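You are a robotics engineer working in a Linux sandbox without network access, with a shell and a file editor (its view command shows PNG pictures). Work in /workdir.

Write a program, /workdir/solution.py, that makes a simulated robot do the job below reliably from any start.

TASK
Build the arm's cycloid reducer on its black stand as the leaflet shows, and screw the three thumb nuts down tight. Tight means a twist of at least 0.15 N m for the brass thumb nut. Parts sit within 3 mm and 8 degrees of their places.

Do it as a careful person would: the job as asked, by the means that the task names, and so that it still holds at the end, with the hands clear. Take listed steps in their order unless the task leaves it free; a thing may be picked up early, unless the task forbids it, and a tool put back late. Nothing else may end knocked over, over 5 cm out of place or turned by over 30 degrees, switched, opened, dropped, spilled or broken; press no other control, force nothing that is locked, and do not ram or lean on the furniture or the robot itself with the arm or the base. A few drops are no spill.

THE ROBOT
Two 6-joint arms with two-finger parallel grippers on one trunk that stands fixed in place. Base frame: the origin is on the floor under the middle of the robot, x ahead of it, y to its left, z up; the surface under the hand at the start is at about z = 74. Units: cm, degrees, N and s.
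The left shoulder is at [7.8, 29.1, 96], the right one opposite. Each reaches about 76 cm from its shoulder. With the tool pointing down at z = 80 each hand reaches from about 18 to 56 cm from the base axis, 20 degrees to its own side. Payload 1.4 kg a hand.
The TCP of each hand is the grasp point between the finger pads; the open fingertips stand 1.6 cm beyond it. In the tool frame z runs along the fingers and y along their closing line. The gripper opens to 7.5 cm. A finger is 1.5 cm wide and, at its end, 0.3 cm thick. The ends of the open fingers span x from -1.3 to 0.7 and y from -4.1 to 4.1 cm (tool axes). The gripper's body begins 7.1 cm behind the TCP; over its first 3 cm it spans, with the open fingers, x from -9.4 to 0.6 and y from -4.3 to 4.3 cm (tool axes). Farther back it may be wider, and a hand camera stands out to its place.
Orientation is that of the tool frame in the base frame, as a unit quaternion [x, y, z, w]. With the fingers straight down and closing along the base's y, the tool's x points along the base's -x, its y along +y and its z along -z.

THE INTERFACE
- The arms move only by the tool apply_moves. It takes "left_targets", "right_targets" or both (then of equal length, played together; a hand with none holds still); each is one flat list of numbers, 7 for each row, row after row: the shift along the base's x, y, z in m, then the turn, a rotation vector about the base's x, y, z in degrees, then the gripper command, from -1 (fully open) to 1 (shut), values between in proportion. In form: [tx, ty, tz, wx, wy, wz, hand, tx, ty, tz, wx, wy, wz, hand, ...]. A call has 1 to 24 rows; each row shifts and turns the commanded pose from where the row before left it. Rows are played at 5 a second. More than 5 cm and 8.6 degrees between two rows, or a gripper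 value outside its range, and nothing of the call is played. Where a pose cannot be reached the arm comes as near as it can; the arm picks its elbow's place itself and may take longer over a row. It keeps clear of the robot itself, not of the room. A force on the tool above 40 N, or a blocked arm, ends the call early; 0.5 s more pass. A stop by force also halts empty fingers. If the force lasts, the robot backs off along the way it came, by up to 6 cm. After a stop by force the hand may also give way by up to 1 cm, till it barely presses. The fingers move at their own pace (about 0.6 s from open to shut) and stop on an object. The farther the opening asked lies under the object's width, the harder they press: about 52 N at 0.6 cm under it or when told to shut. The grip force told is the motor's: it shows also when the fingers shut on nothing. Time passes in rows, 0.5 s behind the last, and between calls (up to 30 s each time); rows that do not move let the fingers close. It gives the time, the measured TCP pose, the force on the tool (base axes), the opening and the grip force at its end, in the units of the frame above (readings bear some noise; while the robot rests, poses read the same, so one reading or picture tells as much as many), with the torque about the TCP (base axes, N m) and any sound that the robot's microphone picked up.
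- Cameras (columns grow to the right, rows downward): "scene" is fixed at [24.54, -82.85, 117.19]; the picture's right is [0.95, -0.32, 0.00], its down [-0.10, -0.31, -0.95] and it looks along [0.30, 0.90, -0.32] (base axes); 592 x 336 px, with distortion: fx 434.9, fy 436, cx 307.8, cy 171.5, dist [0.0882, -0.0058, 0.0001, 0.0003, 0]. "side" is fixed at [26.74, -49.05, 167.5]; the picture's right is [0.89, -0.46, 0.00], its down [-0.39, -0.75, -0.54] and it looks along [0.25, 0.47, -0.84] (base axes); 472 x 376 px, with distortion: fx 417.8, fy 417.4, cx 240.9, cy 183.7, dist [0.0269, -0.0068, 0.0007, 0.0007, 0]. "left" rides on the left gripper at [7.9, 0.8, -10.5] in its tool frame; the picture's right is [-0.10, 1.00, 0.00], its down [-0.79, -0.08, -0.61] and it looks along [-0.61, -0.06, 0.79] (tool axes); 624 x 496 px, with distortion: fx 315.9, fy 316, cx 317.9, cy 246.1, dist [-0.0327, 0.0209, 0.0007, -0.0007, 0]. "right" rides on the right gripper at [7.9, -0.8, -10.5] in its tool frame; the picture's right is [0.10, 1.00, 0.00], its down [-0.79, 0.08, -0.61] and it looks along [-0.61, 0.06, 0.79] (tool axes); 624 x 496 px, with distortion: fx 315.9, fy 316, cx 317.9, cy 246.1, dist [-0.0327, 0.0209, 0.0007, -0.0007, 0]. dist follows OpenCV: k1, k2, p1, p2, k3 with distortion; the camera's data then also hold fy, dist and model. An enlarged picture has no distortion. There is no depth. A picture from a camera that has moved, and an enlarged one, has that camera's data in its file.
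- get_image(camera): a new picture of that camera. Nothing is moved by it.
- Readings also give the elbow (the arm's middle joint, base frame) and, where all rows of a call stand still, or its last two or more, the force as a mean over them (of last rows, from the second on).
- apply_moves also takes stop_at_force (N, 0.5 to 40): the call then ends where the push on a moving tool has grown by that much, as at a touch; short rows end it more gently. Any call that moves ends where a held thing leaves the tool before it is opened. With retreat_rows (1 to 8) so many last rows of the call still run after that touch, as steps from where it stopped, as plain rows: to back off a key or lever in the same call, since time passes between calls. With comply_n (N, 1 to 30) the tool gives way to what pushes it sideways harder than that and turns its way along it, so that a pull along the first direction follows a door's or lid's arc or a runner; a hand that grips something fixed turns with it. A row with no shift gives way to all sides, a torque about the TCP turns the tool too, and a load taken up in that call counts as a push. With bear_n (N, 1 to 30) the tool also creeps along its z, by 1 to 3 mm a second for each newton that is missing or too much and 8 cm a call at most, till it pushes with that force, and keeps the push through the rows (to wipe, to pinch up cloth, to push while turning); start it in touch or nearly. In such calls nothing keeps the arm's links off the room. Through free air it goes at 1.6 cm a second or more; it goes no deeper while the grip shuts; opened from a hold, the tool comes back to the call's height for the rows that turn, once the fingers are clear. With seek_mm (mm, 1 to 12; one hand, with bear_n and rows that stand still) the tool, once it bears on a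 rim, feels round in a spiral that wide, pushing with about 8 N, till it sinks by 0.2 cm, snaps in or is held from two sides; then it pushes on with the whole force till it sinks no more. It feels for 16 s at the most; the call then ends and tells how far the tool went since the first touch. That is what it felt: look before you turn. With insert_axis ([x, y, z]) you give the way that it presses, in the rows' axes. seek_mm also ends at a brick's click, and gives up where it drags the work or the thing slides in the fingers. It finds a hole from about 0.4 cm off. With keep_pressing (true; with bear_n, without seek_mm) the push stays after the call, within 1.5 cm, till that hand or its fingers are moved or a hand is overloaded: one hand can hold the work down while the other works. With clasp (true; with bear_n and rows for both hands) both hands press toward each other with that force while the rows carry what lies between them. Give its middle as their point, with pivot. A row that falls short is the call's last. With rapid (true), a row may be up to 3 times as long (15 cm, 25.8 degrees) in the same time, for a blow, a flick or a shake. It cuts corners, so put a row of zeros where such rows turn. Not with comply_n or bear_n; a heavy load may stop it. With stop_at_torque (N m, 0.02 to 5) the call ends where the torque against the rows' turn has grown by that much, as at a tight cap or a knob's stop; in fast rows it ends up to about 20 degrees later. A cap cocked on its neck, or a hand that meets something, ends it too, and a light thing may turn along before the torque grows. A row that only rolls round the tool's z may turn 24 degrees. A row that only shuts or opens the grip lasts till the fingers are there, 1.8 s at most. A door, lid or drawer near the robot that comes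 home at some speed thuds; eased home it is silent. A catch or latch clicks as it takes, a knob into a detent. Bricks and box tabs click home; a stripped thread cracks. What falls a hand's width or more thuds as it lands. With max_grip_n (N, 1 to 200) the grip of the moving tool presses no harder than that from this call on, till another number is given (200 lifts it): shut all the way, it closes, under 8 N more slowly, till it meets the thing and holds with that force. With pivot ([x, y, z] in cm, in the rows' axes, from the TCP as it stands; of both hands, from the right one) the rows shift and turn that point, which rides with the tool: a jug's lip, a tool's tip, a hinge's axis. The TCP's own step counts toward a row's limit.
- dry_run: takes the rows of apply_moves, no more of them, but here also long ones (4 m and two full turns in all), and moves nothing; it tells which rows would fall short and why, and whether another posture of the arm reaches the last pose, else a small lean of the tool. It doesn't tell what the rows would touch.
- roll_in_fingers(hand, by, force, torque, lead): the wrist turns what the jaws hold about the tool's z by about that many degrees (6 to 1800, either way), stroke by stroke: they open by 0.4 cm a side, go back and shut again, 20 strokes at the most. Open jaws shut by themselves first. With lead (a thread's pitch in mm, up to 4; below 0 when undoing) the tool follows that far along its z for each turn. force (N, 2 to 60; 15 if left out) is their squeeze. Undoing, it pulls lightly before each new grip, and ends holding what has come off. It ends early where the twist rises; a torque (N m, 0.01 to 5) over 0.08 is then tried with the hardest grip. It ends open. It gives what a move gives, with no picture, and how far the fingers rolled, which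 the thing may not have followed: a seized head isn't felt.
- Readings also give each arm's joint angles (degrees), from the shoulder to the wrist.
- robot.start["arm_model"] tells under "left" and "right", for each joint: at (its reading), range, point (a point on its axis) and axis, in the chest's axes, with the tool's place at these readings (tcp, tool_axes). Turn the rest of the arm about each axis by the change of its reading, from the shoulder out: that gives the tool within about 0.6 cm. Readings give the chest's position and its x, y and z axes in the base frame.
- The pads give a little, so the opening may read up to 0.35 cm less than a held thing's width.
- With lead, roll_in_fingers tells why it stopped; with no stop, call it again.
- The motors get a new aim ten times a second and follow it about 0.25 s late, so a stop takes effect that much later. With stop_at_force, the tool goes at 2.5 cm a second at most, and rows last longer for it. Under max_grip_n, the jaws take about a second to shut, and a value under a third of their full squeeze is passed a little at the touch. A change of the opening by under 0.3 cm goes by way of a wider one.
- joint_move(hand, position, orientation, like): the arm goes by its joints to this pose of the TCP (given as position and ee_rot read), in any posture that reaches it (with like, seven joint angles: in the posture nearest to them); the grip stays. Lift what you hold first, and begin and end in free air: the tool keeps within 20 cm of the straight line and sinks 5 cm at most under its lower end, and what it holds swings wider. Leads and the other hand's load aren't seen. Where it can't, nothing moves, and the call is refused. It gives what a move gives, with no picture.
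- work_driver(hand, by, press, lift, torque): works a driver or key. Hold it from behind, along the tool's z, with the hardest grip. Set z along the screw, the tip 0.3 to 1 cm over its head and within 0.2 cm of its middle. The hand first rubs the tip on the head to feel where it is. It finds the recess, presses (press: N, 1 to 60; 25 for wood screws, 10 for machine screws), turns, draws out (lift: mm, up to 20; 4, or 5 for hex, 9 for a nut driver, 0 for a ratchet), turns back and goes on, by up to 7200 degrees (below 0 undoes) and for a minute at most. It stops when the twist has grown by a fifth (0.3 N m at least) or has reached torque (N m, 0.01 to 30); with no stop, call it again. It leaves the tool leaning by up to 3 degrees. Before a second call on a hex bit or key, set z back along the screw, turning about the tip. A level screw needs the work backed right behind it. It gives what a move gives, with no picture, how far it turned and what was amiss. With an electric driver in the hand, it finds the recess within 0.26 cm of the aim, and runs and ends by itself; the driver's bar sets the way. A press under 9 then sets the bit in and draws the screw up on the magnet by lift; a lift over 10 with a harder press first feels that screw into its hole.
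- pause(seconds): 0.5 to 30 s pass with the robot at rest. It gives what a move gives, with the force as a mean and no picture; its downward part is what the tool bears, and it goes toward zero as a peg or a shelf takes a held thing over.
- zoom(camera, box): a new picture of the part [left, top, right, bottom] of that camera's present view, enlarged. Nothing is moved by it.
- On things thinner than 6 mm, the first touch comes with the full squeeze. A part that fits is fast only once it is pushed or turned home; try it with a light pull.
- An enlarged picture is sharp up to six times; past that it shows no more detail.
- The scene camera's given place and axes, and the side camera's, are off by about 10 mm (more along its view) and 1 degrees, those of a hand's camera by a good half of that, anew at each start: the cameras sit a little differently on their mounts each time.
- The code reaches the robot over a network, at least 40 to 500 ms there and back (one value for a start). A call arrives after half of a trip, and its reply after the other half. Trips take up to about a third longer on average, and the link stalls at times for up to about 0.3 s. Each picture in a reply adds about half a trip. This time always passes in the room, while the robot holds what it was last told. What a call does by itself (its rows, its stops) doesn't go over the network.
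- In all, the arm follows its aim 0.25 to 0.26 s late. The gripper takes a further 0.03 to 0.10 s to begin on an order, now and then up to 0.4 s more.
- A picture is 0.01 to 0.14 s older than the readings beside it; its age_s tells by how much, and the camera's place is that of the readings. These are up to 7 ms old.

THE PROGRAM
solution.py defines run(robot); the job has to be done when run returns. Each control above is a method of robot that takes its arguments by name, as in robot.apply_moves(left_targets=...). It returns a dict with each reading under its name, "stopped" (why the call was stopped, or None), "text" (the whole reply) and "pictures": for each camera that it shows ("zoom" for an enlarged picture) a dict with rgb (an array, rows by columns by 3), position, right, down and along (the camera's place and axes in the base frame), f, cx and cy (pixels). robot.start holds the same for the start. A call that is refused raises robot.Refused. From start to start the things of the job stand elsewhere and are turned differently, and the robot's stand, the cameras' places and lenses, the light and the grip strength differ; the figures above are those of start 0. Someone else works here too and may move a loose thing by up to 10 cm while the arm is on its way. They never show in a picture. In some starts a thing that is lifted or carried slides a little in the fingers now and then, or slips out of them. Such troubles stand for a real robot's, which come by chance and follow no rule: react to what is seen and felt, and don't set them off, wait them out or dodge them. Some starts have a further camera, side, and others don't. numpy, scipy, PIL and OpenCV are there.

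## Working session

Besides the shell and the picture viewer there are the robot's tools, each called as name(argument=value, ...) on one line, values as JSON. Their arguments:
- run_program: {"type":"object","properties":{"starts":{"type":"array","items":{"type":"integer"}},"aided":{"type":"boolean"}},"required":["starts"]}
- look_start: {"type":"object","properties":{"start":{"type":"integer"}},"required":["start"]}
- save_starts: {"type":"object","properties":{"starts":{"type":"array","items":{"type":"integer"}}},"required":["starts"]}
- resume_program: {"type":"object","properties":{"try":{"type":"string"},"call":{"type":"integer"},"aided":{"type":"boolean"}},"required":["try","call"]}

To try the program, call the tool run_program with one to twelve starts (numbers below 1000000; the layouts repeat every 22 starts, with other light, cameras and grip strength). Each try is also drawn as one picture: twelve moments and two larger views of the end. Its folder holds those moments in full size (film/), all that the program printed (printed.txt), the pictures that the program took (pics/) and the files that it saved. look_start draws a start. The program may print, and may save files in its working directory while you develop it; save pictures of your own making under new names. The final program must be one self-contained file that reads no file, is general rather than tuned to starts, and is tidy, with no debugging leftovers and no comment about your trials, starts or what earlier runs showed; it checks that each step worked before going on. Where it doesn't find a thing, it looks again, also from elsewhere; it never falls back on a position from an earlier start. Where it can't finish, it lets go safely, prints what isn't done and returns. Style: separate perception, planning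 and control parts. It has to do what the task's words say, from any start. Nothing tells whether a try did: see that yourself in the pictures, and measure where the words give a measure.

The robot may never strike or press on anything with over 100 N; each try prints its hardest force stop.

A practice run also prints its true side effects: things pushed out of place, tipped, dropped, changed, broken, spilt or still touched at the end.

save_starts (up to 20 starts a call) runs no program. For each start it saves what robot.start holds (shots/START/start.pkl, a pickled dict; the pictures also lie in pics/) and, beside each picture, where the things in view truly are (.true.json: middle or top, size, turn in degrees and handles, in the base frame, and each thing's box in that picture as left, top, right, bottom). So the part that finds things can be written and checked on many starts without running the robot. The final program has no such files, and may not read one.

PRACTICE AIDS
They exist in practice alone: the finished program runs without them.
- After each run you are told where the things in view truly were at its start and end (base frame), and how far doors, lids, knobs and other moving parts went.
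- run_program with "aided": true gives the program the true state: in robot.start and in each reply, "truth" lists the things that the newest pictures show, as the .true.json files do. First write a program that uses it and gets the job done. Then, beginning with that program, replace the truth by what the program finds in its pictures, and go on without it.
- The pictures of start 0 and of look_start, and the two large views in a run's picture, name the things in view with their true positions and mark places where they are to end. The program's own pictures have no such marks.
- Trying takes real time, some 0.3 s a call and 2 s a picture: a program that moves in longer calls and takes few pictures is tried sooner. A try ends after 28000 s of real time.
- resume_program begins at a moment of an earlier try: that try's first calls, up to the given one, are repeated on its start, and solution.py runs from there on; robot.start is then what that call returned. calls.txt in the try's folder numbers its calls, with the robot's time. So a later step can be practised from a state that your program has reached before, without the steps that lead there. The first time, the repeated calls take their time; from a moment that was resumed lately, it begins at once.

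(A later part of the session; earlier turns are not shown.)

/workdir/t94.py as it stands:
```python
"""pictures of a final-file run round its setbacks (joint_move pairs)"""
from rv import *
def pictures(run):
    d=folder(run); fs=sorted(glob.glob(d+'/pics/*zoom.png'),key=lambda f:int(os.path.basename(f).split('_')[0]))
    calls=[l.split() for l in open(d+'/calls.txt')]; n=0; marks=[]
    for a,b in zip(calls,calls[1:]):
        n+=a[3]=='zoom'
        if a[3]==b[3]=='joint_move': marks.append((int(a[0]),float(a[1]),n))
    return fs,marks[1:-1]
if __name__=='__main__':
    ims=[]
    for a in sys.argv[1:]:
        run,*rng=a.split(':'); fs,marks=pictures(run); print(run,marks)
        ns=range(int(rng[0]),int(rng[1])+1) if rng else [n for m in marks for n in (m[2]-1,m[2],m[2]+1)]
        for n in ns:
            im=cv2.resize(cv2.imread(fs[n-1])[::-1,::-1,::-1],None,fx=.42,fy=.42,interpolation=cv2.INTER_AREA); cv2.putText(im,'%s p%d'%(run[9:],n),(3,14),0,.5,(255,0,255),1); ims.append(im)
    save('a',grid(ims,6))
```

```bash
cd /workdir && cat src/60_job.py
```

```text
# ======================================================================================
# The job
# ======================================================================================

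SQUEEZE = 0.8  # how far under a part's width the fingers are told to close
TIGHT = 0.3  # N m as read; twice what is asked, since the joints' friction is in the reading


class Job:
    """Brings the parts to their seats one by one, and tightens the nuts."""

    def __init__(self, robot):
        self.robot = robot
        self.arms = {hand: Arm(robot, hand) for hand in HANDS}
        self.scene = Scene()
        self.scout = Scout(self.arms, self.scene)
        self.tight = []

    @property
    def models(self):
        return {hand: self.arms[hand].model for hand in self.scout.calibrated}

    def work(self):
        if self.scout.calibrated: self.prepare = int  #dev
        self.persist(self.prepare)
        checkpoint(self)  #dev
        if self.scene.fitted: self.fetch = int  #dev
        self.fetch()
        if self.scene.fitted and self.scene.fitted[-1].kind is NUT and self.scene.fitted[-1] not in self.tight: self.persist(self.tighten, self.scene.fitted[-1])  #dev
        while open_seats(self.scene):
            self.persist(self.fit_next)
            checkpoint(self)  #dev
            if self.scene.fitted[-1].kind is NUT:
                self.persist(self.tighten, self.scene.fitted[-1])
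                checkpoint(self)  #dev

    def undone(self):
        counts = [(kind, kind.count - sum(part.kind is kind for part in self.scene.fitted)) for kind in KINDS]
        return ([f"{count} x {kind.name} not fitted" for kind, count in counts if count]
                + [f"{NUT.count - len(self.tight)} x {NUT.name} not tightened"])

    def persist(self, step, *arguments, attempts=8):
        """Tries a step till it works, each time with empty hands and in another way."""
        self.scene.shunned.clear()
        for attempt in range(attempts):
            try:
                if attempt:
                    self.free_hands()
                return step(*arguments)
            except (Setback, self.robot.Refused) as setback:
                print("Setback:", setback)
                note("SETBACK", setback)  #dev
                checkpoint(self)  #dev
                self.scene.shunned += [self.arms[hand].tool[:3, :3] for hand in self.scout.working]
        raise Setback("it does not work after several attempts")

    def free_hands(self):
        """Sets down what a hand still holds, and notes where it lost what it held."""
        for arm in self.arms.values():
            arm.steady()
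        for arm in [self.arms[hand] for hand in self.scout.working]:
            arm.grip(arm.opening)
            if arm.load and arm.holding:
                self.set_down(arm, resting_spot(arm.model, self.scene, arm.tool, arm.load))
            elif arm.load:
                self.write_off(arm)
            elif arm.holding:
                arm.grip(arm.gap + 1)

    def prepare(self):
        self.scout.calibrate()
        if self.scene.stand is None:
            raise Setback("the stand was not found")
        self.scout.survey(KINDS)
        self.scout.scan_outskirts()

    def withdraw(self):
        self.free_hands()
        for hand in list(self.scout.working):
            self.scout.park(hand)

    def fetch(self):
        """Brings up the parts behind the stand while it is bare; what stays there is tried again in its turn."""
        try:
            for _ in range(14):
                if not self.persist(self.fetch_next):
                    break
                checkpoint(self)  #dev
        except Setback:
            self.persist(self.free_hands)

    def fetch_next(self):
        self.scout.survey(KINDS)
        plan = plan_fetch(self.models, self.scene)
        if plan.cost < 45:
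            self.carry_out(plan)
        return plan.cost < 45

    def fit_next(self):
        scene, seat = self.scene, open_seats(self.scene)[0]
        placing = seat_costs(self.models, scene, seat)
        if scene.strewn and self.scout.is_in(seat):
            return self.see_home(*self.go_over(seat, placing), seat)
        if scene.strewn:
            self.scout.scan_stand(seat.kind)
            scene.strewn = False
        if seat.kind is FLANGE:
            self.centre_cam()
        arm = self.take_up(seat.kind, placing)
        self.insert(arm, seat)
        if seat.kind is FLANGE:
            self.centre_disc(arm, seat)
        self.see_home(arm, self.let_go(arm), seat)

    def go_over(self, seat, placing):
        """Takes an empty hand over a seat; gives the arm, and how the seat's part would sit in its fingers."""
        hand = min(placing, key=lambda hand: placing[hand].min())
        part = Part(seat.kind, self.scene.stand @ seat.at(seat.release))
        grasp, arm = grasps(part)[lowest(placing[hand])], self.scout.call(hand)
        arm.travel(Obstacles(self.scene), over(part, grasp), seat.kind.width + 0.7)
        return arm, inverse(grasp) @ part.frame

    def take_up(self, kind, placing, by_top=False):
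        """Gets a part into a hand, by way of the table where no first grasp suits the place that it is for."""
        for _ in range(8):
            plan = plan_carry(self.models, self.scene, self.scout.find(kind), placing, by_top=by_top)
            if plan.hand is None:
                break
            self.carry_out(plan)
            if self.arms[plan.hand].load:
                return self.arms[plan.hand]
        for part in self.scene.spare(kind):
            self.scene.lose(part, 10)
        raise Setback("the " + kind.name + " cannot be taken up")

    def carry_out(self, plan):
        arm = self.scout.call(plan.hand)
        seen, grasp = self.approach(arm, plan)
        if grasp is None:
            return
        if plan.means == "rake":
            self.rake(arm, plan, seen)
        elif plan.means == "hook":
            self.hook(arm, plan.part, grasp, plan.shift)
        elif plan.means == "push":
            self.slide(arm, plan.part, shifted(grasp, -0.5 * unit(plan.shift)), plan.shift + 0.5 * unit(plan.shift))
        else:
            self.pick(arm, plan.part, seen, grasp)
            if plan.spot is not None:
                self.set_down(arm, plan.spot)

    def approach(self, arm, plan):
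        """Looks at a part from close by. Gives it as seen, and the grasp for it unless the plan no longer suits."""
        part, kind, model = plan.part, plan.part.kind, arm.model
        before, above = Part(kind, part.frame), lookout(model, Obstacles(self.scene, part), part, plan.grasp)
        arm.travel(Obstacles(self.scene), above, plan.opening)
        aside = not np.allclose(above[:3, :3], plan.grasp[:3, :3])
        seen = self.scout.inspect(arm, part)
        seen = Part(kind, part.frame) if aside else seen
        turned = wrap(part.yaw - before.yaw, 2 * np.pi / (2 if part.lying else kind.fold or 1))
        turned *= (kind is not FLANGE or part.lying) and plan.means == "pinch" and not part.aslant
        tipped = part.aslant and length(difference(before.frame, part.frame)[3:]) > 5 * DEG
        grasp = upright(seen.foot, turned) @ shifted(plan.grasp, -before.foot)
        note("pick", kind.name, arm.hand, "moved", part.foot - before.foot, turned / DEG, "joints", model.joints(plan.grasp) / DEG, model.joints(grasp)[2] / DEG, "aside" * aside)  #dev
        if (length(part.foot - before.foot) > 1.5 or abs(turned) > 12 * DEG or tipped or part.lying != before.lying
                or not stretch(model.joints(grasp)) < stretch(model.joints(plan.grasp)) + 7):
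            return seen, None
        if aside and plan.means != "rake":
            arm.travel(Obstacles(self.scene), over(part, grasp))
        return seen, grasp

    def slide(self, arm, part, start, push):
        """Takes the tool down to a pose at a part, and pushes the part along the table."""
        arm.move(shifted(start, 1.2 * EZ))
        arm.reach(start)
        if (arm.tool - start)[2, 3] < 0.6:
            for share in (0.3, 1):
                arm.move(shifted(start, share * push - 0.15 * EZ), pace=0.15)
        went = (arm.tool - start)[:3, 3]
        note("sweep", went, push)  #dev
        keep(arm.look(part.centre + went, 4), "dragged", ("fingers%f" % arm.gap, arm.tool), (part.kind.name, shifted(part.frame, went)))  #dev
        arm.move(shifted(arm.tool, 3.5 * EZ - 0.5 * unit(push)))
        self.scene.lose(part, 5)
        self.scene.forget(part.foot + went, 9)
        if length(went - push) > 2:
            raise Setback("the hand is held up as it slides the " + part.kind.name)

    def hook(self, arm, part, start, shift):
        """Presses the shut fingertips into a part's bore, and draws the part along the table."""
        if not arm.reach(shifted(start, 0.8 * EZ)):
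            raise Setback("the fingers do not get to the " + part.kind.name)
        arm.press(carry(start, FINGERTIP[0]), start, 5)
        arm.drag([shifted(start, share * shift) for share in np.linspace(0.1, 1, 8)], 5)
        note("sweep", (arm.tool - start)[:3, 3], shift)  #dev
        arm.move(shifted(arm.tool, 3.5 * EZ))
        self.scene.lose(part, 5)
        self.scene.forget(part.foot + shift, 9)

    def rake(self, arm, plan, seen):
        """Sets the flange over a part that the fingers cannot get at, and draws the part along by its pins."""
        cage = cage_for(self.scene, seen)
        self.take_up(FLANGE, {plan.hand: plan.raking}, by_top=True)
        frames = [shifted(cage.frame, share * plan.shift) for share in (0, 0.2, 0.5, 1)]
        turned = best_turn(arm.model, Obstacles(self.scene, plan.part), arm.load, frames, 120)
        start = cage.frame @ turned @ inverse(arm.load.frame)
        arm.travel(Obstacles(self.scene), shifted(start, 2.5 * EZ))
        self.check_load(arm)
        self.slide(arm, plan.part, shifted(start, cage.foot - carry(start, arm.load.frame[:3, 3])), plan.shift)
        self.check_load(arm)
        self.set_down(arm, resting_spot(arm.model, self.scene, arm.tool, arm.load))

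    def pick(self, arm, part, seen, grasp):
        if part.by_top:
            arm.reach(shifted(grasp, 0.9 * EZ))
        self.take(arm, seen, grasp)
        self.scene.loose.remove(part)
        arm.move(shifted(arm.tool, 2.5 * EZ))
        self.check_load(arm)

    def check_load(self, arm):
        """Looks at the held part, unless the stand hides it."""
        underside = Part(arm.load.kind, shifted(arm.held, -arm.load.kind.height * EZ))
        if in_sight(arm.model, Obstacles(self.scene, *self.scene.loose), underside, arm.tool) > 0.9:
            self.scout.inspect_load(arm)

    def take(self, arm, part, grasp):
        kind = part.kind
        if not arm.reach(grasp):
            raise Setback("the fingers do not get down to the " + kind.name)
        held = inverse(arm.tool) @ part.frame
        arm.grip(kind.width - SQUEEZE)
        note("gripped", arm.gap, held[:3, 3])  #dev
        if abs(arm.gap - kind.width) > 0.5:
            raise Setback("the fingers missed the " + kind.name)
        if part.lying:  # the pads turn it square to them
            square = turn(np.cross(held[:3, 2], unit(held[:3, 2] * (1, 0, 1))))
            held = pose(square, PINCH) @ shifted(held, -PINCH)
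        arm.load = Part(kind, shifted(held, -EY * Part(kind, held).centre[1]))

    def set_down(self, arm, spot):
        """Leaves the held part on the table; spot holds the place and the tool's axes."""
        kind = arm.load.kind
        tool = shifted(spot, spot[:3, 3] - Part(kind, spot @ arm.load.frame).foot)
        arm.travel(Obstacles(self.scene), shifted(tool, 2.2 * EZ))
        arm.move(shifted(tool, 0.5 * EZ))
        arm.press(spot[:3, 3], shifted(tool, -0.2 * EZ), 0.5)
        part = Part(kind, arm.held)
        note("set down", part.foot, lean(part.frame) / DEG)  #dev
        if not part.lying:
            part.frame = upright(np.r_[part.foot[:2], TABLE], part.yaw)
        arm.load = None
        self.scene.loose.append(part)
        arm.grip(opening_for(kind))
        arm.move(shifted(arm.tool, 3.5 * EZ))

    def insert(self, arm, seat):
        """Slips the held part over what it has to go on, and lowers it till the fingers can let go."""
        def holding_at(height):
            return self.scene.stand @ seat.at(height) @ inverse(arm.load.frame)

        frames = [self.scene.stand @ seat.at(height) for height in (seat.release, seat.entry + 1.8)]
        turned = best_turn(arm.model, Obstacles(self.scene), arm.load, frames, seat.kind.fold or 60)
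        arm.load.frame = arm.load.frame @ inverse(turned)
        arm.travel(Obstacles(self.scene), holding_at(seat.entry + 1.6))
        for _ in range(4):
            stand = self.enter(arm, seat)
            if stand is not None and self.lower(arm, seat, stand):
                return
            arm.move(holding_at(seat.entry + 0.7))
        raise Setback("the " + seat.kind.name + " does not go on")

    def enter(self, arm, seat):
        """Gets the held part's underside past the entry; gives the stand's pose as last seen, or None."""
        def offset():
            return (inverse(stand) @ arm.held - seat.at(seat.entry))[:3, 3]

        stand = self.line_up(arm, seat)
        arm.sink(arm.held[:3, 3], offset()[2] + 0.55)
        for radius in (0.13, 0.28, 0.4):
            if offset()[2] > -0.33:
                note("sank", offset())  #dev
                arm.jiggle(arm.held[:3, 3], 1.5, radius, 0.1 / seat.kind.radius * bool(seat.kind.fold))
        stand = self.scout.sight_seat(arm, seat)
        note("sunk", -offset()[2], offset()[:2], "F", arm.force)  #dev
        return stand if offset()[2] < -0.25 and length(offset()[:2]) < 0.4 else None

    def line_up(self, arm, seat):
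        """Brings the held part just above where it enters; gives the stand's pose as last seen."""
        for attempt in range(10):
            stand = self.scout.sight_seat(arm, seat)
            target, held = stand @ seat.at(seat.entry), arm.held
            point, twist = held[:3, 3], turn_vector(target @ inverse(held))
            gap, landing = point[2] - target[2, 3], arm.landing(point)
            miss, ease = landing @ (target[:3, 3] - 0.08 * EZ - point), 1 + max(attempt - 2, 0) / 6
            note("line", seat.kind.name, "gap", gap, "miss", miss, "twist", twist / DEG)  #dev
            low = gap < 0.05 and length(miss) > seat.slack
            if low:
                arm.move(shifted(arm.tool, (0.6 - gap) * EZ))
            if low or gap > 0.85 or length(miss) > 0.4 or length(twist[:2]) > 1.8 * DEG * ease:
                arm.move(shifted(target, 0.45 * np.r_[-landing[:, 2], 1]) @ inverse(arm.load.frame))
            elif max(length(miss), abs(twist[2]) * max(seat.kind.radius, 3)) > seat.slack * ease:
                arm.wiggle(point, miss, twist[2])
            else:
                return stand
        raise Setback("the " + seat.kind.name + " cannot be lined up")

    def lower(self, arm, seat, stand):
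        """Takes a part that has entered the rest of the way down; tells whether it got there.

        A part that has to mesh is tried at a few turns to either side.
        """
        def above():
            return (inverse(stand) @ arm.held)[2, 3] - seat.release

        def holding_at(height):
            return stand @ seat.at(seat.release + height) @ upright((0, 0, 0), yaw) @ inverse(arm.load.frame)

        meshing, jiggles = seat.kind in (CAM, FLANGE), ((2, 0.15, 0.1), (3, 0.28, 0.15), (6, 0.2, 0.18))
        for yaw in np.array([0, 8, -8, 16, -16, 24, -24] if meshing else [0]) * DEG:
            if yaw:
                arm.move(shifted(arm.tool, 0.3 * EZ))
                arm.move(holding_at(above()))
            if above() > 0.1:
                arm.press(arm.held[:3, 3], holding_at(0), 3 * (seat.release == seat.height))
            for force, radius, twist in jiggles[:1 if yaw else 2 if meshing else 3]:
                if above() > 0.18:
                    arm.jiggle(arm.held[:3, 3], force, radius, twist / seat.kind.radius)
            note("lowered", above(), yaw / DEG)  #dev
            if above() < -0.2 and seat.release > seat.height:
                arm.move(shifted(arm.tool, -above() * EZ))
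            if above() <= 0.18:
                return True
        return False

    def let_go(self, arm):
        """Opens the fingers over the stand; gives how the part sat in them."""
        load = arm.load
        self.write_off(arm)
        arm.grip(load.kind.width + 0.7)
        return load.frame

    def write_off(self, arm):
        """Notes that a hand no longer holds its part, which may now be anywhere near."""
        self.scene.forget(arm.tool[:3, 3], 22)
        self.scene.strewn |= length((arm.tool - self.scene.stand)[:2, 3]) < 16
        arm.load = None

    def see_home(self, arm, held, seat):
        """Checks a part in its seat. One that stands proud is pressed home, or else taken out again."""
        kind, part = seat.kind, Part(seat.kind, seat.frame)
        top = kind.height - kind.grip_height
        for force in (4, 10, None):
            arm.move(self.scene.stand @ seat.at(seat.release + top + 1.2) @ inverse(held))
            height, stand = self.scout.sight_fitted(arm, part, seat.height, seat.entry + 0.2)
            if height is None:
                raise Setback("the " + kind.name + " is not seen at its place")
            if height < seat.height + 0.17:
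                return self.scene.seat(part)
            if force:
                arm.grip(sum(kind.face) - 0.3)
                arm.press(arm.tool[:3, 3], stand @ seat.at(seat.height + top) @ inverse(held), force)
                arm.jiggle(arm.tool[:3, 3], force, 0.08, 0.1 / kind.radius)
        arm.grip(kind.width + 0.7)
        self.take(arm, Part(kind, stand @ seat.at(height)), stand @ seat.at(max(height, seat.release)) @ inverse(held))
        self.scene.strewn = False
        raise Setback("the " + kind.name + " does not go home")

    def centre_cam(self):
        """Turns the cam to the middle of its play on the shaft; it rolls against the way that the disc circles."""
        for tolerance in np.linspace(3.5, 6.5, 5) * DEG:
            yaw = self.scout.cam_turn()
            if abs(yaw) < tolerance:
                return
            self.circle_disc(np.sign(yaw))
        raise Setback("the cam does not turn")

    def circle_disc(self, sense):
        """Sets the fingertips in two holes of the fitted disc, and takes it once round within its play."""
        hand, prod = plan_prod(self.models, self.scene)
        arm = self.scout.call(hand)
        arm.travel(Obstacles(self.scene), self.scene.stand @ shifted(prod, 2.5 * EZ), PROD_GAP)
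        start = self.scout.sight_gear(arm) @ prod
        if not arm.reach(shifted(start, 0.6 * EZ)):
            raise Setback("the fingers do not get down to the disc")
        arm.press(carry(start, FINGERTIP[0]), start, 2)
        arm.drag([shifted(start, way) for way in 0.9 * toward(sense * np.linspace(0, 2 * np.pi, 13))], 3)
        note("pushed", (arm.tool - start)[:3, 3], arm.force)  #dev
        keep(arm.look(start[:3, 3], 3), "pushed")  #dev
        arm.move(shifted(start, 2.5 * EZ))

    def centre_disc(self, arm, seat):
        """Turns the held flange in its seat till the disc is near the middle of its play between the rollers."""
        flange = arm.held
        for tolerance in np.linspace(3, 5, 5) * DEG:
            self.scout.sight_fitted(arm, Part(FLANGE, seat.frame), seat.height, seat.entry)
            yaw = wrap(self.scene.disc_yaw - DISC_YAW, 2 * np.pi / DISC.fold)
            if abs(yaw) < tolerance:
                return
            flange = flange @ upright((0, 0, 0), -yaw)
            arm.move(flange @ inverse(arm.load.frame), pace=0.2)
        raise Setback("the disc does not turn")

    def tighten(self, nut):
        """Turns a nut down its stud, stroke by stroke, till it is tight."""
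        scene, twists = self.scene, [0]
        hand, grips = plan_stroke(self.models, scene, nut)
        if len(grips) < 4:
            raise Setback("there is no room to turn the nut")
        arm = self.scout.call(hand)
        arm.travel(Obstacles(scene), shifted(grips[0], carry(scene.stand, nut.foot + 3 * EZ)), opening_for(NUT))
        for _ in range(10 * len(YAWS) // len(grips)):
            height, stand = self.scout.sight_fitted(arm, nut, THREAD_END, THREAD_START + 0.2)
            nut.frame[2, 3] = height or nut.foot[2]  # the cover's hub may hide the nut
            turns = (nut.foot[2] - THREAD_END) / PITCH
            drops = np.linspace(0, 0.25 if nut.foot[2] > THREAD_START - 0.05 else 0.08, len(grips))
            tools = [shifted(grip, carry(stand, nut.foot - drop * EZ)) for grip, drop in zip(grips, drops)]
            if not arm.reach(tools[0]):
                raise Setback("the fingers do not get down to the nut")
            arm.grip(NUT.width - SQUEEZE)
            free = 0 if twists[-1] > TIGHT else int((turns - 0.4) * len(YAWS))
            done = 1
            while done < len(tools) and min(twists[-2:]) < TIGHT:
                arm.sweep(tools[done:max(free, done + 2)])
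                done = min(max(free, done + 2), len(tools))
                twists.append(arm.torque[2])
                note("twist", turns, done, arm.torque, arm.force, arm.gap)  #dev
                if not arm.holding:
                    raise Setback("the fingers slid off the nut")
            arm.grip(opening_for(NUT))
            if min(twists[-2:]) >= TIGHT:
                if turns > 2.5:
                    raise Setback("the nut binds before it is down")
                return self.tight.append(nut)
            nut.frame[2, 3] = max(nut.foot[2] - PITCH * done / len(YAWS), THREAD_END)
            arm.sweep(tools[done - 2::-1])
        raise Setback("the nut does not get tight")


def run(robot):
    job = Job(robot)
    try:
        job.work()
        print("The reducer is built and its nuts are tight.")
    except Setback:
        print("Not done:", "; ".join(job.undone()))
    try:
        job.persist(job.withdraw)
    except Setback:
        print("Not done: the hands are not clear of the work.")
```

```bash
cd /workdir; sed -n 325,432p runs/045_start114/calls.txt | awk '{ if ($4=="zoom") n++; printf "%s:%s:%s ", $1,$2,substr($4,1,5)} END {print ""}'; awk '$4=="zoom"{n++; if ($1>=325 && $1<=432) printf "p%d=c%s ", n,$1}' runs/045_start114/calls.txt; echo; python t94.py 045_start114:118:141
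```

```text
325:742.8:apply 326:744.0:apply 327:745.5:apply 328:745.6:zoom 329:749.7:apply 330:753.1:apply 331:754.6:apply 332:756.0:apply 333:757.2:apply 334:758.9:apply 335:768.7:apply 336:774.0:apply 337:774.1:zoom 338:775.7:apply 339:777.0:apply 340:778.4:apply 341:778.6:zoom 342:782.0:apply 343:782.2:zoom 344:783.7:apply 345:783.8:zoom 346:785.9:apply 347:786.1:zoom 348:788.1:apply 349:788.3:zoom 350:790.0:apply 351:793.6:apply 352:793.8:zoom 353:795.2:apply 354:796.6:apply 355:798.0:apply 356:798.2:zoom 357:801.5:apply 358:801.6:zoom 359:802.0:zoom 360:808.1:apply 361:808.2:zoom 362:810.4:apply 363:811.6:apply 364:812.9:apply 365:814.6:apply 366:816.1:apply 367:816.2:zoom 368:819.4:apply 369:820.2:joint 370:821.0:joint 371:822.3:apply 372:825.8:apply 373:825.9:zoom 374:828.2:apply 375:828.3:zoom 376:851.0:apply 377:851.1:zoom 378:866.9:apply 379:867.1:zoom 380:867.5:zoom 381:872.6:apply 382:872.8:zoom 383:882.8:apply 384:886.0:apply 385:889.9:apply 386:893.5:apply 387:893.7:zoom 388:899.1:apply 389:899.2:zoom 390:934.1:apply 391:939.0:apply 392:939.2:zoom 393:941.4:apply 394:942.6:apply 395:943.8:apply 396:945.1:apply 397:946.7:apply 398:949.0:apply 399:950.6:apply 400:957.6:apply 401:957.7:zoom 402:966.0:apply 403:969.3:apply 404:973.1:apply 405:976.8:apply 406:976.9:zoom 407:982.9:apply 408:983.0:zoom 409:990.8:apply 410:990.9:zoom 411:997.6:apply 412:997.7:zoom 413:1007.6:apply 414:1010.7:apply 415:1010.9:zoom 416:1018.1:apply 417:1018.3:zoom 418:1026.3:apply 419:1026.5:zoom 420:1031.6:apply 421:1031.8:zoom 422:1056.1:apply 423:1056.2:zoom 424:1058.4:apply 425:1060.1:apply 426:1061.6:apply 427:1061.7:zoom 428:1063.2:joint 429:1064.0:joint 430:1065.2:apply 431:1070.0:apply 432:1072.2:apply 
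p119=c328 p120=c337 p121=c341 p122=c343 p123=c345 p124=c347 p125=c349 p126=c352 p127=c356 p128=c358 p129=c359 p130=c361 p131=c367 p132=c373 p133=c375 p134=c377 p135=c379 p136=c380 p137=c382 p138=c387 p139=c389 p140=c392 p141=c401 p142=c406 p143=c408 p144=c410 p145=c412 p146=c415 p147=c417 p148=c419 p149=c421 p150=c423 p151=c427 
045_start114 [(271, 577.2, 102), (369, 820.2, 131), (428, 1063.2, 151), (433, 1073.1, 151), (448, 1123.4, 156), (474, 1216.2, 166), (489, 1261.6, 171), (520, 1351.7, 184)]
```

View /workdir/v/a.png

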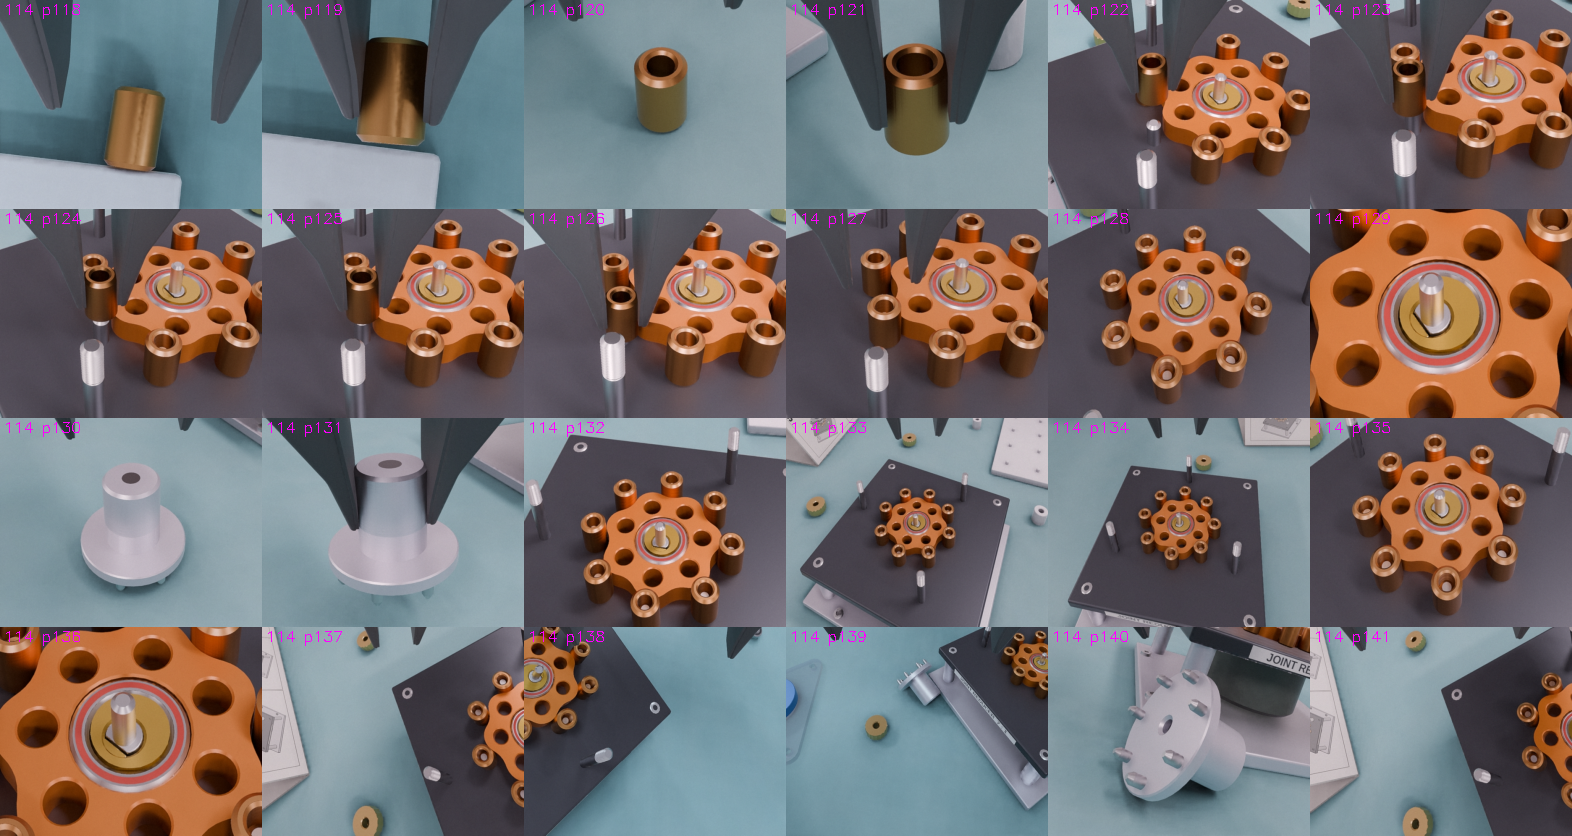

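```bash
cd /workdir && sed -n 1,195p src/55_scout.py; grep -n "^LEANS" -B1 -A2 src/*.py; grep -n "^def flange_shapes" -A25 src/25_things.py; grep -n "^class Part" -A62 src/25_things.py; grep -n "^def fit_held" -A25 src/*.py
```

```text
class Scout:
    """Takes the hand cameras to where they see the stand and the parts, and keeps the scene up to date."""

    CALIBRATION_VIEWS = ((24, 10, 0, 0), (20, 25, 45, 0), (34, 0, 45, 20), (22, 5, 15, -35), (36, 15, -15, 0),
                         (17, 30, 0, 0), (22, 5, -15, 35), (20, 25, -45, 0))  # distance, tilt, swing, roll

    def __init__(self, arms, scene):
        self.arms, self.scene = arms, scene
        self.working, self.calibrated, self.greys = set(HANDS), [], {}
        self.sought = None  # the kind that is being searched for

    def park(self, hand):
        arm = self.arms[hand]
        bearing = arm.kinematics.side * 55 * DEG
        place = arm.kinematics.base + 32 * toward(bearing) + 3 * EZ
        arm.travel(Obstacles(self.scene), pose(hand_axes(bearing, 12 * DEG), place), WIDEST)
        self.working.discard(hand)

    def call(self, hand):
        """The arm of that side, once the other is out of its way."""
        for other in self.working - {hand}:
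            self.park(other)
        self.working.add(hand)
        return self.arms[hand]

    def outlook(self, target, distance, hands=None, **wishes):
        """The cost, the hand and its pose for the handiest view of a target."""
        obstacles, options = Obstacles(self.scene), []
        for hand, farther in itertools.product(hands or self.calibrated, (1, 1.25, 1.6, 2.2, 3)):
            cost, tool = viewpoint(self.arms[hand].model, obstacles, target, farther * distance, **wishes)
            options.append((cost + 3 * (hand not in self.working) + 8 * (farther - 1), hand, tool))
        return min(options, key=lambda option: option[0])

    def face(self, target, distance, bound=np.inf, **wishes):
        """Turns the camera of the handiest arm on a target and gives that arm, unless the cost exceeds the bound."""
        cost, hand, tool = self.outlook(target, distance, **wishes)
        note("face", hand, cost, target)  #dev
        if cost > bound:
            return None
        arm = self.call(hand)
        arm.travel(Obstacles(self.scene), tool)
        return arm

    def stand_places(self, hand):
        """Places where the stand may be, the likeliest first."""
        if self.scene.stand is not None:
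            yield self.scene.stand[:3, 3]
        arm, doubtful = self.arms[hand], []
        for x, y in ((45, 8), (36, 34), (38, -14)):
            target = np.array([x, y * arm.kinematics.side, TABLE + PLATE_HEIGHT])
            view = self.face(target, 38, hands=[hand]).look(target, 100)
            for score, place in dark_squares(view, [arm.fingers]):
                note("dark", score, place)  #dev
                if score > 0.45:
                    yield place
                else:
                    doubtful.append((score, place))
        yield from (place for _, place in sorted(doubtful, key=lambda pair: -pair[0]))

    def spot_stand(self, hand):
        """The stand's pose as this arm's camera sees it, if it finds it; notes the tone that steel has to it."""
        for place in self.stand_places(hand):
            arm = self.face(place, 32, hands=[hand], tilt=10 * DEG)
            view = arm.look(place, 13)
            fit = recognise_stand(view, stand_shape(), place, [arm.fingers])
            keep(view, "spot", ("stand", fit.frame))  #dev
            if fit.support > 0.42:
                self.greys[hand] = grey_by_pins(view, fit.frame)
                return fit.frame
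        return None

    def calibrate(self):
        """Finds the stand, and learns from views of it how far the arms are from their readings."""
        sightings = []
        for hand in HANDS + HANDS:
            arm = self.arms[hand]
            frame, mounted = None if hand in self.calibrated else self.spot_stand(hand), False
            if frame is None:
                continue
            self.calibrated.append(hand)
            seen = inverse(arm.model.camera(arm.joints)) @ frame
            sightings.append((arm.model, arm.joints, seen))
            greys = [self.greys[hand]]
            for index, (distance, tilt, swing, roll) in enumerate(self.CALIBRATION_VIEWS):
                mounted = mounted or arm.model.fit_mount(arm.picture(np.array([312, 270]), 1.6), arm.gap)
                if index in (0, 2):
                    frame = self.scene.stand = calibrate(sightings, frame)
                self.face(frame[:3, 3], distance, hands=[hand], tilt=tilt * DEG, swing=swing * DEG, roll=roll * DEG)
                view = arm.look(carry(frame, box_corners((-7, -7, 0), (7, 7, 1))))
                fit = locate(view, stand_shape(), at_depths(view, frame, np.arange(-2, 2.1, 0.5)),
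                             3 * view.focus / distance, leeway(1, 0.05, 0.05), [arm.fingers], shrink=3, keep=3)
                note("sighting", hand, fit.support, fit.count, difference(frame, fit.frame))  #dev
                keep(view, "sighting", ("stand", fit.frame))  #dev
                if fit.support > 0.42:
                    sightings.append((arm.model, arm.joints, inverse(view.camera) @ fit.frame))
                    greys.append(grey_by_pins(view, fit.frame))
            self.greys[hand] = np.median(greys, 0)
            self.scene.stand = calibrate(sightings, frame)

    def scan(self, centre, distance=34, **wishes):
        """Notes the parts around a point of the table."""
        arm, scene = self.face(centre, distance, bound=12, **wishes), self.scene
        if arm is None:
            return
        view = arm.look(centre, 0.37 * distance)
        patch = Patch(view, centre, [arm.fingers] + scene.fixtures(), self.greys[arm.hand])
        parts = [part for part in patch.parts_with(self.sought) if not scene.over_stand(part)]
        note("scan", centre, [(p.kind.name, p.foot, p.support, p.lying) for p in parts])  #dev
        keep(patch.view, "scan", ("centre", upright(centre)), *[(p.kind.name, p.frame) for p in parts])  #dev
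        scene.take_in(patch, parts)

    def survey(self, kinds, **wishes):
        """Scans the table outward from the stand until all parts of these kinds are found."""
        scene, places = self.scene, self.scene.chart.points(TABLE)
        reach = np.min([length((places - arm.kinematics.base)[..., :2]) for arm in self.arms.values()], 0)
        field = (reach < 76) & (length(places - scene.stand[:3, 3]) < 52) & ~scene.barred
        field &= Obstacles(scene).clearance(places, ground=False) > 2
        self.scan_behind_stand(kinds)
        for _ in range(30):
            wanted = field & ~scene.searched & ~(scene.beyond & scene.seen)
            share = scene.chart.share(wanted, 0, 11) * wanted
            if not any(scene.missing(kind) > 0 for kind in kinds) or share.max() < 0.015:
                break
            score = share * np.exp(-(length(places - scene.stand[:3, 3]) / 26) ** 2 - (reach / 75) ** 6)
            for hand in self.working:
                score *= np.where(places[..., 1] * self.arms[hand].kinematics.side > -10, 1, 0.3)
            centre = places[lowest(-score)]
            field &= length(places - centre) > 9
            try:
                self.scan(centre, **wishes)
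            except Setback:
                scene.barred |= length(places - centre) < 9
                raise

    def scan_behind_stand(self, kinds):
        """Looks down behind the stand, with the wrist rolled so that the camera stands far out."""
        scene, middle = self.scene, np.r_[self.scene.stand[:2, 3], TABLE]
        for hand in sorted(self.calibrated, key=lambda hand: length(middle - self.arms[hand].kinematics.base)):
            kinematics = self.arms[hand].kinematics
            places = middle + 13 * toward(heading(middle - kinematics.base) + np.array([0, -0.4, 0.4]))
            if any(scene.missing(kind) > 0 for kind in kinds) and not scene.searched[scene.chart.cells(places)].all():
                self.scan(places[0], 30, hands=[hand], tilt=20 * DEG, roll=90 * DEG * kinematics.side)

    def scan_outskirts(self):
        """Looks round the parts at the edge of what is known, where the hand will need room."""
        scene = self.scene
        for part in list(scene.loose):
            near = length(scene.chart.places - part.foot[:2]) < part.kind.radius + 6
            if (scene.beyond & ~scene.seen)[near].mean() > 0.1:
                self.scan(np.r_[part.foot[:2], TABLE])

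    def scan_stand(self, kind):
        """Looks for a part that has fallen on the stand."""
        scene, distance = self.scene, 30
        alike = [part.centre for part in scene.fitted if part.kind.colour == kind.colour and kind not in LEANS]
        for swing in np.array([-45, 45]) * DEG:
            arm = self.face(scene.stand[:3, 3], distance, swing=swing)
            view = arm.look(scene.stand[:3, 3], 11)
            stand = sight_stand(view, scene.assembly(), scene.stand, [arm.fingers]).frame
            taken = view.project(carry(stand, np.reshape(alike, (-1, 3))))
            for level in (0, DISC.height, THREAD_END):
                patch = Patch(view, carry(stand, level * EZ), [arm.fingers], self.greys[arm.hand], reach=12)
                found = [part for part in patch.parts_with(kind) if part.kind is kind
                         and (length(taken - view.project(part.centre)) > view.focus / distance).all()]
                note("strays", level, [(p.foot, p.support, p.lying) for p in found])  #dev
                keep(view, "strays", *[(p.kind.name, p.frame) for p in found])  #dev
                strays = [Part(kind, scene.stand @ inverse(stand) @ part.frame, part.support) for part in found]
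                scene.loose = distinct(scene.loose + [part for part in strays if scene.over_stand(part)])

    def is_in(self, seat):
        """Whether a part is seen to have entered a seat, from both sides."""
        for swing in np.array([-45, 45]) * DEG:
            arm = self.face(carry(self.scene.stand, seat.frame[:3, 3]), 24, tilt=15 * DEG, swing=swing)
            height, _ = self.sight_fitted(arm, Part(seat.kind, seat.frame), seat.height, seat.entry + 0.2)
            if height is None or height > seat.entry - 0.4:
                return False
        return True

    def find(self, kind):
        """The loose parts of a kind; where it knows of none, it looks for them again, also from elsewhere."""
        scene = self.scene
        for wishes in ({}, {"tilt": 20 * DEG, "swing": 45 * DEG}, {"tilt": 20 * DEG, "swing": -45 * DEG}):
            self.sought = kind
            self.survey([kind], **wishes)
            self.sought = None
            if scene.missing(kind) > 0:
                self.scan_stand(kind)
            if scene.spare(kind):
                return scene.spare(kind)
            scene.forget(scene.stand[:3, 3], np.inf)
        raise Setback("the " + kind.name + " was not found")

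    def inspect(self, arm, part):
        """Measures a loose part from close by; forgets it if it is not there."""
        kind, others = part.kind, [arm.fingers] + self.scene.around(part)
src/25_things.py-130-GEAR = (CAM, SMALL_BEARING, DISC)
src/25_things.py:131:LEANS = {DISC: (12, 24, 36), LARGE_BEARING: (12, 24, 36), COVER: (12, 24, 36),
src/25_things.py-132-         FLANGE: (12, 24, 36, 96, 110)}  # degrees by which the wide parts may lean after a fall
src/25_things.py-133-
65:def flange_shapes():
66-    core = Shape(0.14).ring(2.4, 0.735).ring(2.4, 1.135).ring(1.252, 4.177).ring(1.129, 4.3)
67-    core.ring(0.394, 4.3, outside=1, count=40).wall(1.252, 2.6, 4.0)
68-    core.tube(0, 2.4, 0.735, 1.135).tube(0, 1.252, 1.1, 4.177).tube(0, 1.129, 1.1, 4.3)
69-    marks = Shape()
70-    for at in 2.0 * toward(np.arange(7) * 2 * np.pi / 7):
71-        marks.wall(0.2, 0.18, 0.7, at, 7).wall(0.15, 0.04, 0.14, at, 1).ring(0.1, 0, at, count=8)
72-        marks.tube(0, 0.2, 0.18, 0.735, at).tube(0, 0.1, 0, 0.2, at)
73-    return core, marks
74-
75-
76-def cover_shapes():
77-    core = Shape(0.17).ring(2.6, 0.8).ring(2.6, 2.05).ring(1.37, 2.05).wall(2.6, 0.9, 2.0).tube(1.37, 2.6, 0.8, 2.05)
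78-    marks, corners = Shape(0.2), []
79-    for stud, following in zip(STUDS, np.roll(STUDS, -1, 0)):
80-        arc, outward = toward(heading(stud) + np.linspace(-1, 1, 9) * np.pi / 3), 1.09 * unit(stud + following)
81-        for level in (0 * EZ, 0.8 * EZ):
82-            marks.line(stud + outward + level, following + outward + level)
83-            marks.curve(stud + 1.09 * arc + level, np.cross(EZ, arc))
84-            corners.extend(stud + 1.09 * arc[::2] + level)
85-        marks.ring(0.47, 0.8, stud)
86-        for share in (0.2, 0.55, 0.8, 1):
87-            marks.tube(0, 4.15 - 3.1 * share, 0, 0.8, share * stud)
88-    return core, marks.block(corners)
89-
90-
src/36_detect.py:176:def fit_held(view, part, fingers):
src/36_detect.py-177-    """Fits a part between the fingers, where it may have slid or tipped."""
src/36_detect.py-178-    fit = fit_part(view, part.kind, part.frame, 0.6, [fingers], tilt=0.1 * DEG)
src/36_detect.py-179-    pinch = fingers[1] @ upright(PINCH)
src/36_detect.py-180-    for angle in np.array([0] if fit.support > 0.5 else [0, -15, 15, -30, 30]) * DEG:
src/36_detect.py-181-        tipped = pinch @ pose(turn(EY * angle)) @ inverse(pinch) @ part.frame
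src/36_detect.py-182-        other = fit_part(view, part.kind, tipped, 0.9, [fingers], tilt=5 * DEG)
src/36_detect.py-183-        fit = other if other.support > fit.support + 0.04 else fit
src/36_detect.py-184-    return fit
src/36_detect.py-185-
src/36_detect.py-186-
src/36_detect.py-187-class Patch:
src/36_detect.py-188-    """What a view shows of a level surface, rectified."""
src/36_detect.py-189-
src/36_detect.py-190-    def __init__(self, view, centre, others, grey, reach=20):
src/36_detect.py-191-        self.view, self.level, self.others, self.grey = view, centre[2], others, grey
src/36_detect.py-192-        self.chart = Chart(centre - reach, centre + reach, 0.07)
src/36_detect.py-193-        pixels = self.chart.pixels(view, self.level)
src/36_detect.py-194-        self.valid = view.shows(pixels)
src/36_detect.py-195-        colours = view.colours(pixels)
src/36_detect.py-196-        self.masks = colour_masks(colours, grey, self.valid)
src/36_detect.py-197-        self.grain = edge_directions(colours) * self.valid[..., None]
src/36_detect.py-198-
src/36_detect.py-199-    def circles(self, radius):
src/36_detect.py-200-        """For each cell, how well edges form a circle around it."""
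src/36_detect.py-201-        reach = int(radius / self.chart.cell) + 2
```

```bash
cd /workdir && python t94.py 045_start114:148:157 045_start114:164:166 045_start114:169:171 045_start114:182:188 >/dev/null; sed -n 428,450p runs/045_start114/calls.txt | tr '\n' ';'; cat sol_whole.py; cat devrun.py; cat hooks.py
```

```text
428 1063.2 s joint_move;429 1064.0 s joint_move;430 1065.2 s apply_moves;431 1070.0 s apply_moves;432 1072.2 s apply_moves;433 1073.1 s joint_move;434 1073.9 s joint_move;435 1075.1 s apply_moves;436 1080.1 s apply_moves;437 1080.3 s zoom;438 1080.7 s zoom;439 1087.1 s apply_moves;440 1091.0 s apply_moves;441 1094.7 s apply_moves;442 1094.8 s zoom;443 1100.6 s apply_moves;444 1100.7 s zoom;445 1116.8 s apply_moves;446 1120.5 s apply_moves;447 1120.7 s zoom;448 1123.4 s joint_move;449 1124.3 s joint_move;450 1125.5 s apply_moves;import sys; sys.path.insert(0,'/workdir')
from devrun import *
def run(robot): whole(robot,limit=7000)
"""development driver: logging robot, checkpoints"""
import os; os.environ['OPENBLAS_NUM_THREADS']='1'
import sys, time, pickle, io, traceback, shutil, glob
import lib, numpy as np
class Rec:
    def __init__(s,robot,n=0):
        s._r=robot; s.start=robot.start; s.Refused=robot.Refused; s._f=open('log.pkl','wb'); s.n=n; s.pics=0; s.time=robot.start.get('time',0)
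        s._log('start',{},robot.start,0)
    def _log(s,name,kw,r,dt):
        r=dict(r); r['pictures']={c:{k:v for k,v in p.items() if k!='rgb'} for c,p in r.get('pictures',{}).items()}
        pickle.dump((name,kw,r,dt),s._f); s._f.flush()
    def __getattr__(s,name):
        f=getattr(s._r,name)
        def g(**kw):
            if s.__dict__.get('limit') and time.time()>s.limit: raise SystemExit('time limit')
            t=time.time()
            try: r=f(**kw)
            except s.Refused as e: lib.note('REFUSED',name,e); raise
            s.n+=1; s.time=r.get('time',s.time); s._log(name,kw,r,time.time()-t)
            if r.get('pictures'): s.pics+=1
            for l in r.get('text','').split('\n'):
                if any(w in l for w in ('sound','heard','thud','crack','click')): lib.note('SOUND',l)
            return r
        return g
class P(pickle.Pickler):
    def persistent_id(s,o):
        if isinstance(o,Rec): return 'robot'
        if isinstance(o,lib.Kind): return o.name
def freeze(job):
    b=io.BytesIO(); P(b).dump(job); return b.getvalue()
def thaw(path,robot=None):
    class U(pickle.Unpickler):
        def persistent_load(s,p): return robot if p=='robot' else {k.name:k for k in lib.KINDS}[p]
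    return U(io.BytesIO(pickle.load(open(path,'rb')))).load()
def start_number(): return int(os.getcwd().split('start')[-1].split('_')[0])
def begin(robot,resume=None,limit=None):
    """resume: (run folder prefix, call)"""
    robot=Rec(robot,resume[1] if resume else 0); robot.limit=limit and time.time()+limit
    lib.DEV.update(log=open('notes.txt','w'),robot=robot,freeze=freeze); shutil.copy('/workdir/lib.py','lib_used.txt')
    if resume: return thaw(glob.glob('/workdir/runs/%s*/state_%d.pkl'%resume)[0],robot)
    return lib.Job(robot)
def guarded(f):
    t=time.time()
    try: f()
    except BaseException as e:
        lib.note('EXC',traceback.format_exc()); print('EXC',repr(e)[:200])
    lib.note('real',time.time()-t,'cpu',time.process_time(),'MB',__import__('resource').getrusage(0).ru_maxrss//1024)
def whole(robot,resume=None,limit=5000,before=None,until=None):
    job=begin(robot,resume,limit)
    def f():
        if before: before(job)
        if until:
            while not until(job): job.persist(job.fit_next); lib.checkpoint(job)
            return
        try: job.work(); print('DONE')
        except lib.Setback: print('NOT DONE',job.undone())
        job.persist(job.withdraw)
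    guarded(f)


# ---- development hooks
import os as _os, time as _time, pickle as _pickle
np.set_printoptions(precision=3, suppress=True, linewidth=200)
DEV = {"log": None, "robot": None, "views": 0, "t0": _time.time()}
def _fmt(v):
    if isinstance(v, (float, np.floating)): return "%.3f" % v
    if isinstance(v, (list, tuple)): return "[" + " ".join(map(_fmt, v)) + "]"
    if isinstance(v, np.ndarray): return "(" + " ".join(("%.3f" % x).rstrip("0").rstrip(".") for x in v.ravel()) + ")"
    return str(v)
def note(*values):
    r = DEV["robot"]
    line = ("c%d p%d t%d " % (r.n, r.pics, r.time) if r else "") + " ".join(map(_fmt, values))
    print(line, file=DEV["log"], flush=True)
def keep(view, label, *items):
    """items: (name, frame)"""
    if DEV["log"]:
        with open("fits.pkl", "ab") as f:
            _pickle.dump((DEV["robot"].pics, label, view.focus, view.centre, view.camera, items), f)
def checkpoint(job):
    if DEV["log"]:
        with open("state_%d.pkl" % DEV["robot"].n, "wb") as f:
            _pickle.dump(DEV["freeze"](job), f)
        note("checkpoint")
```

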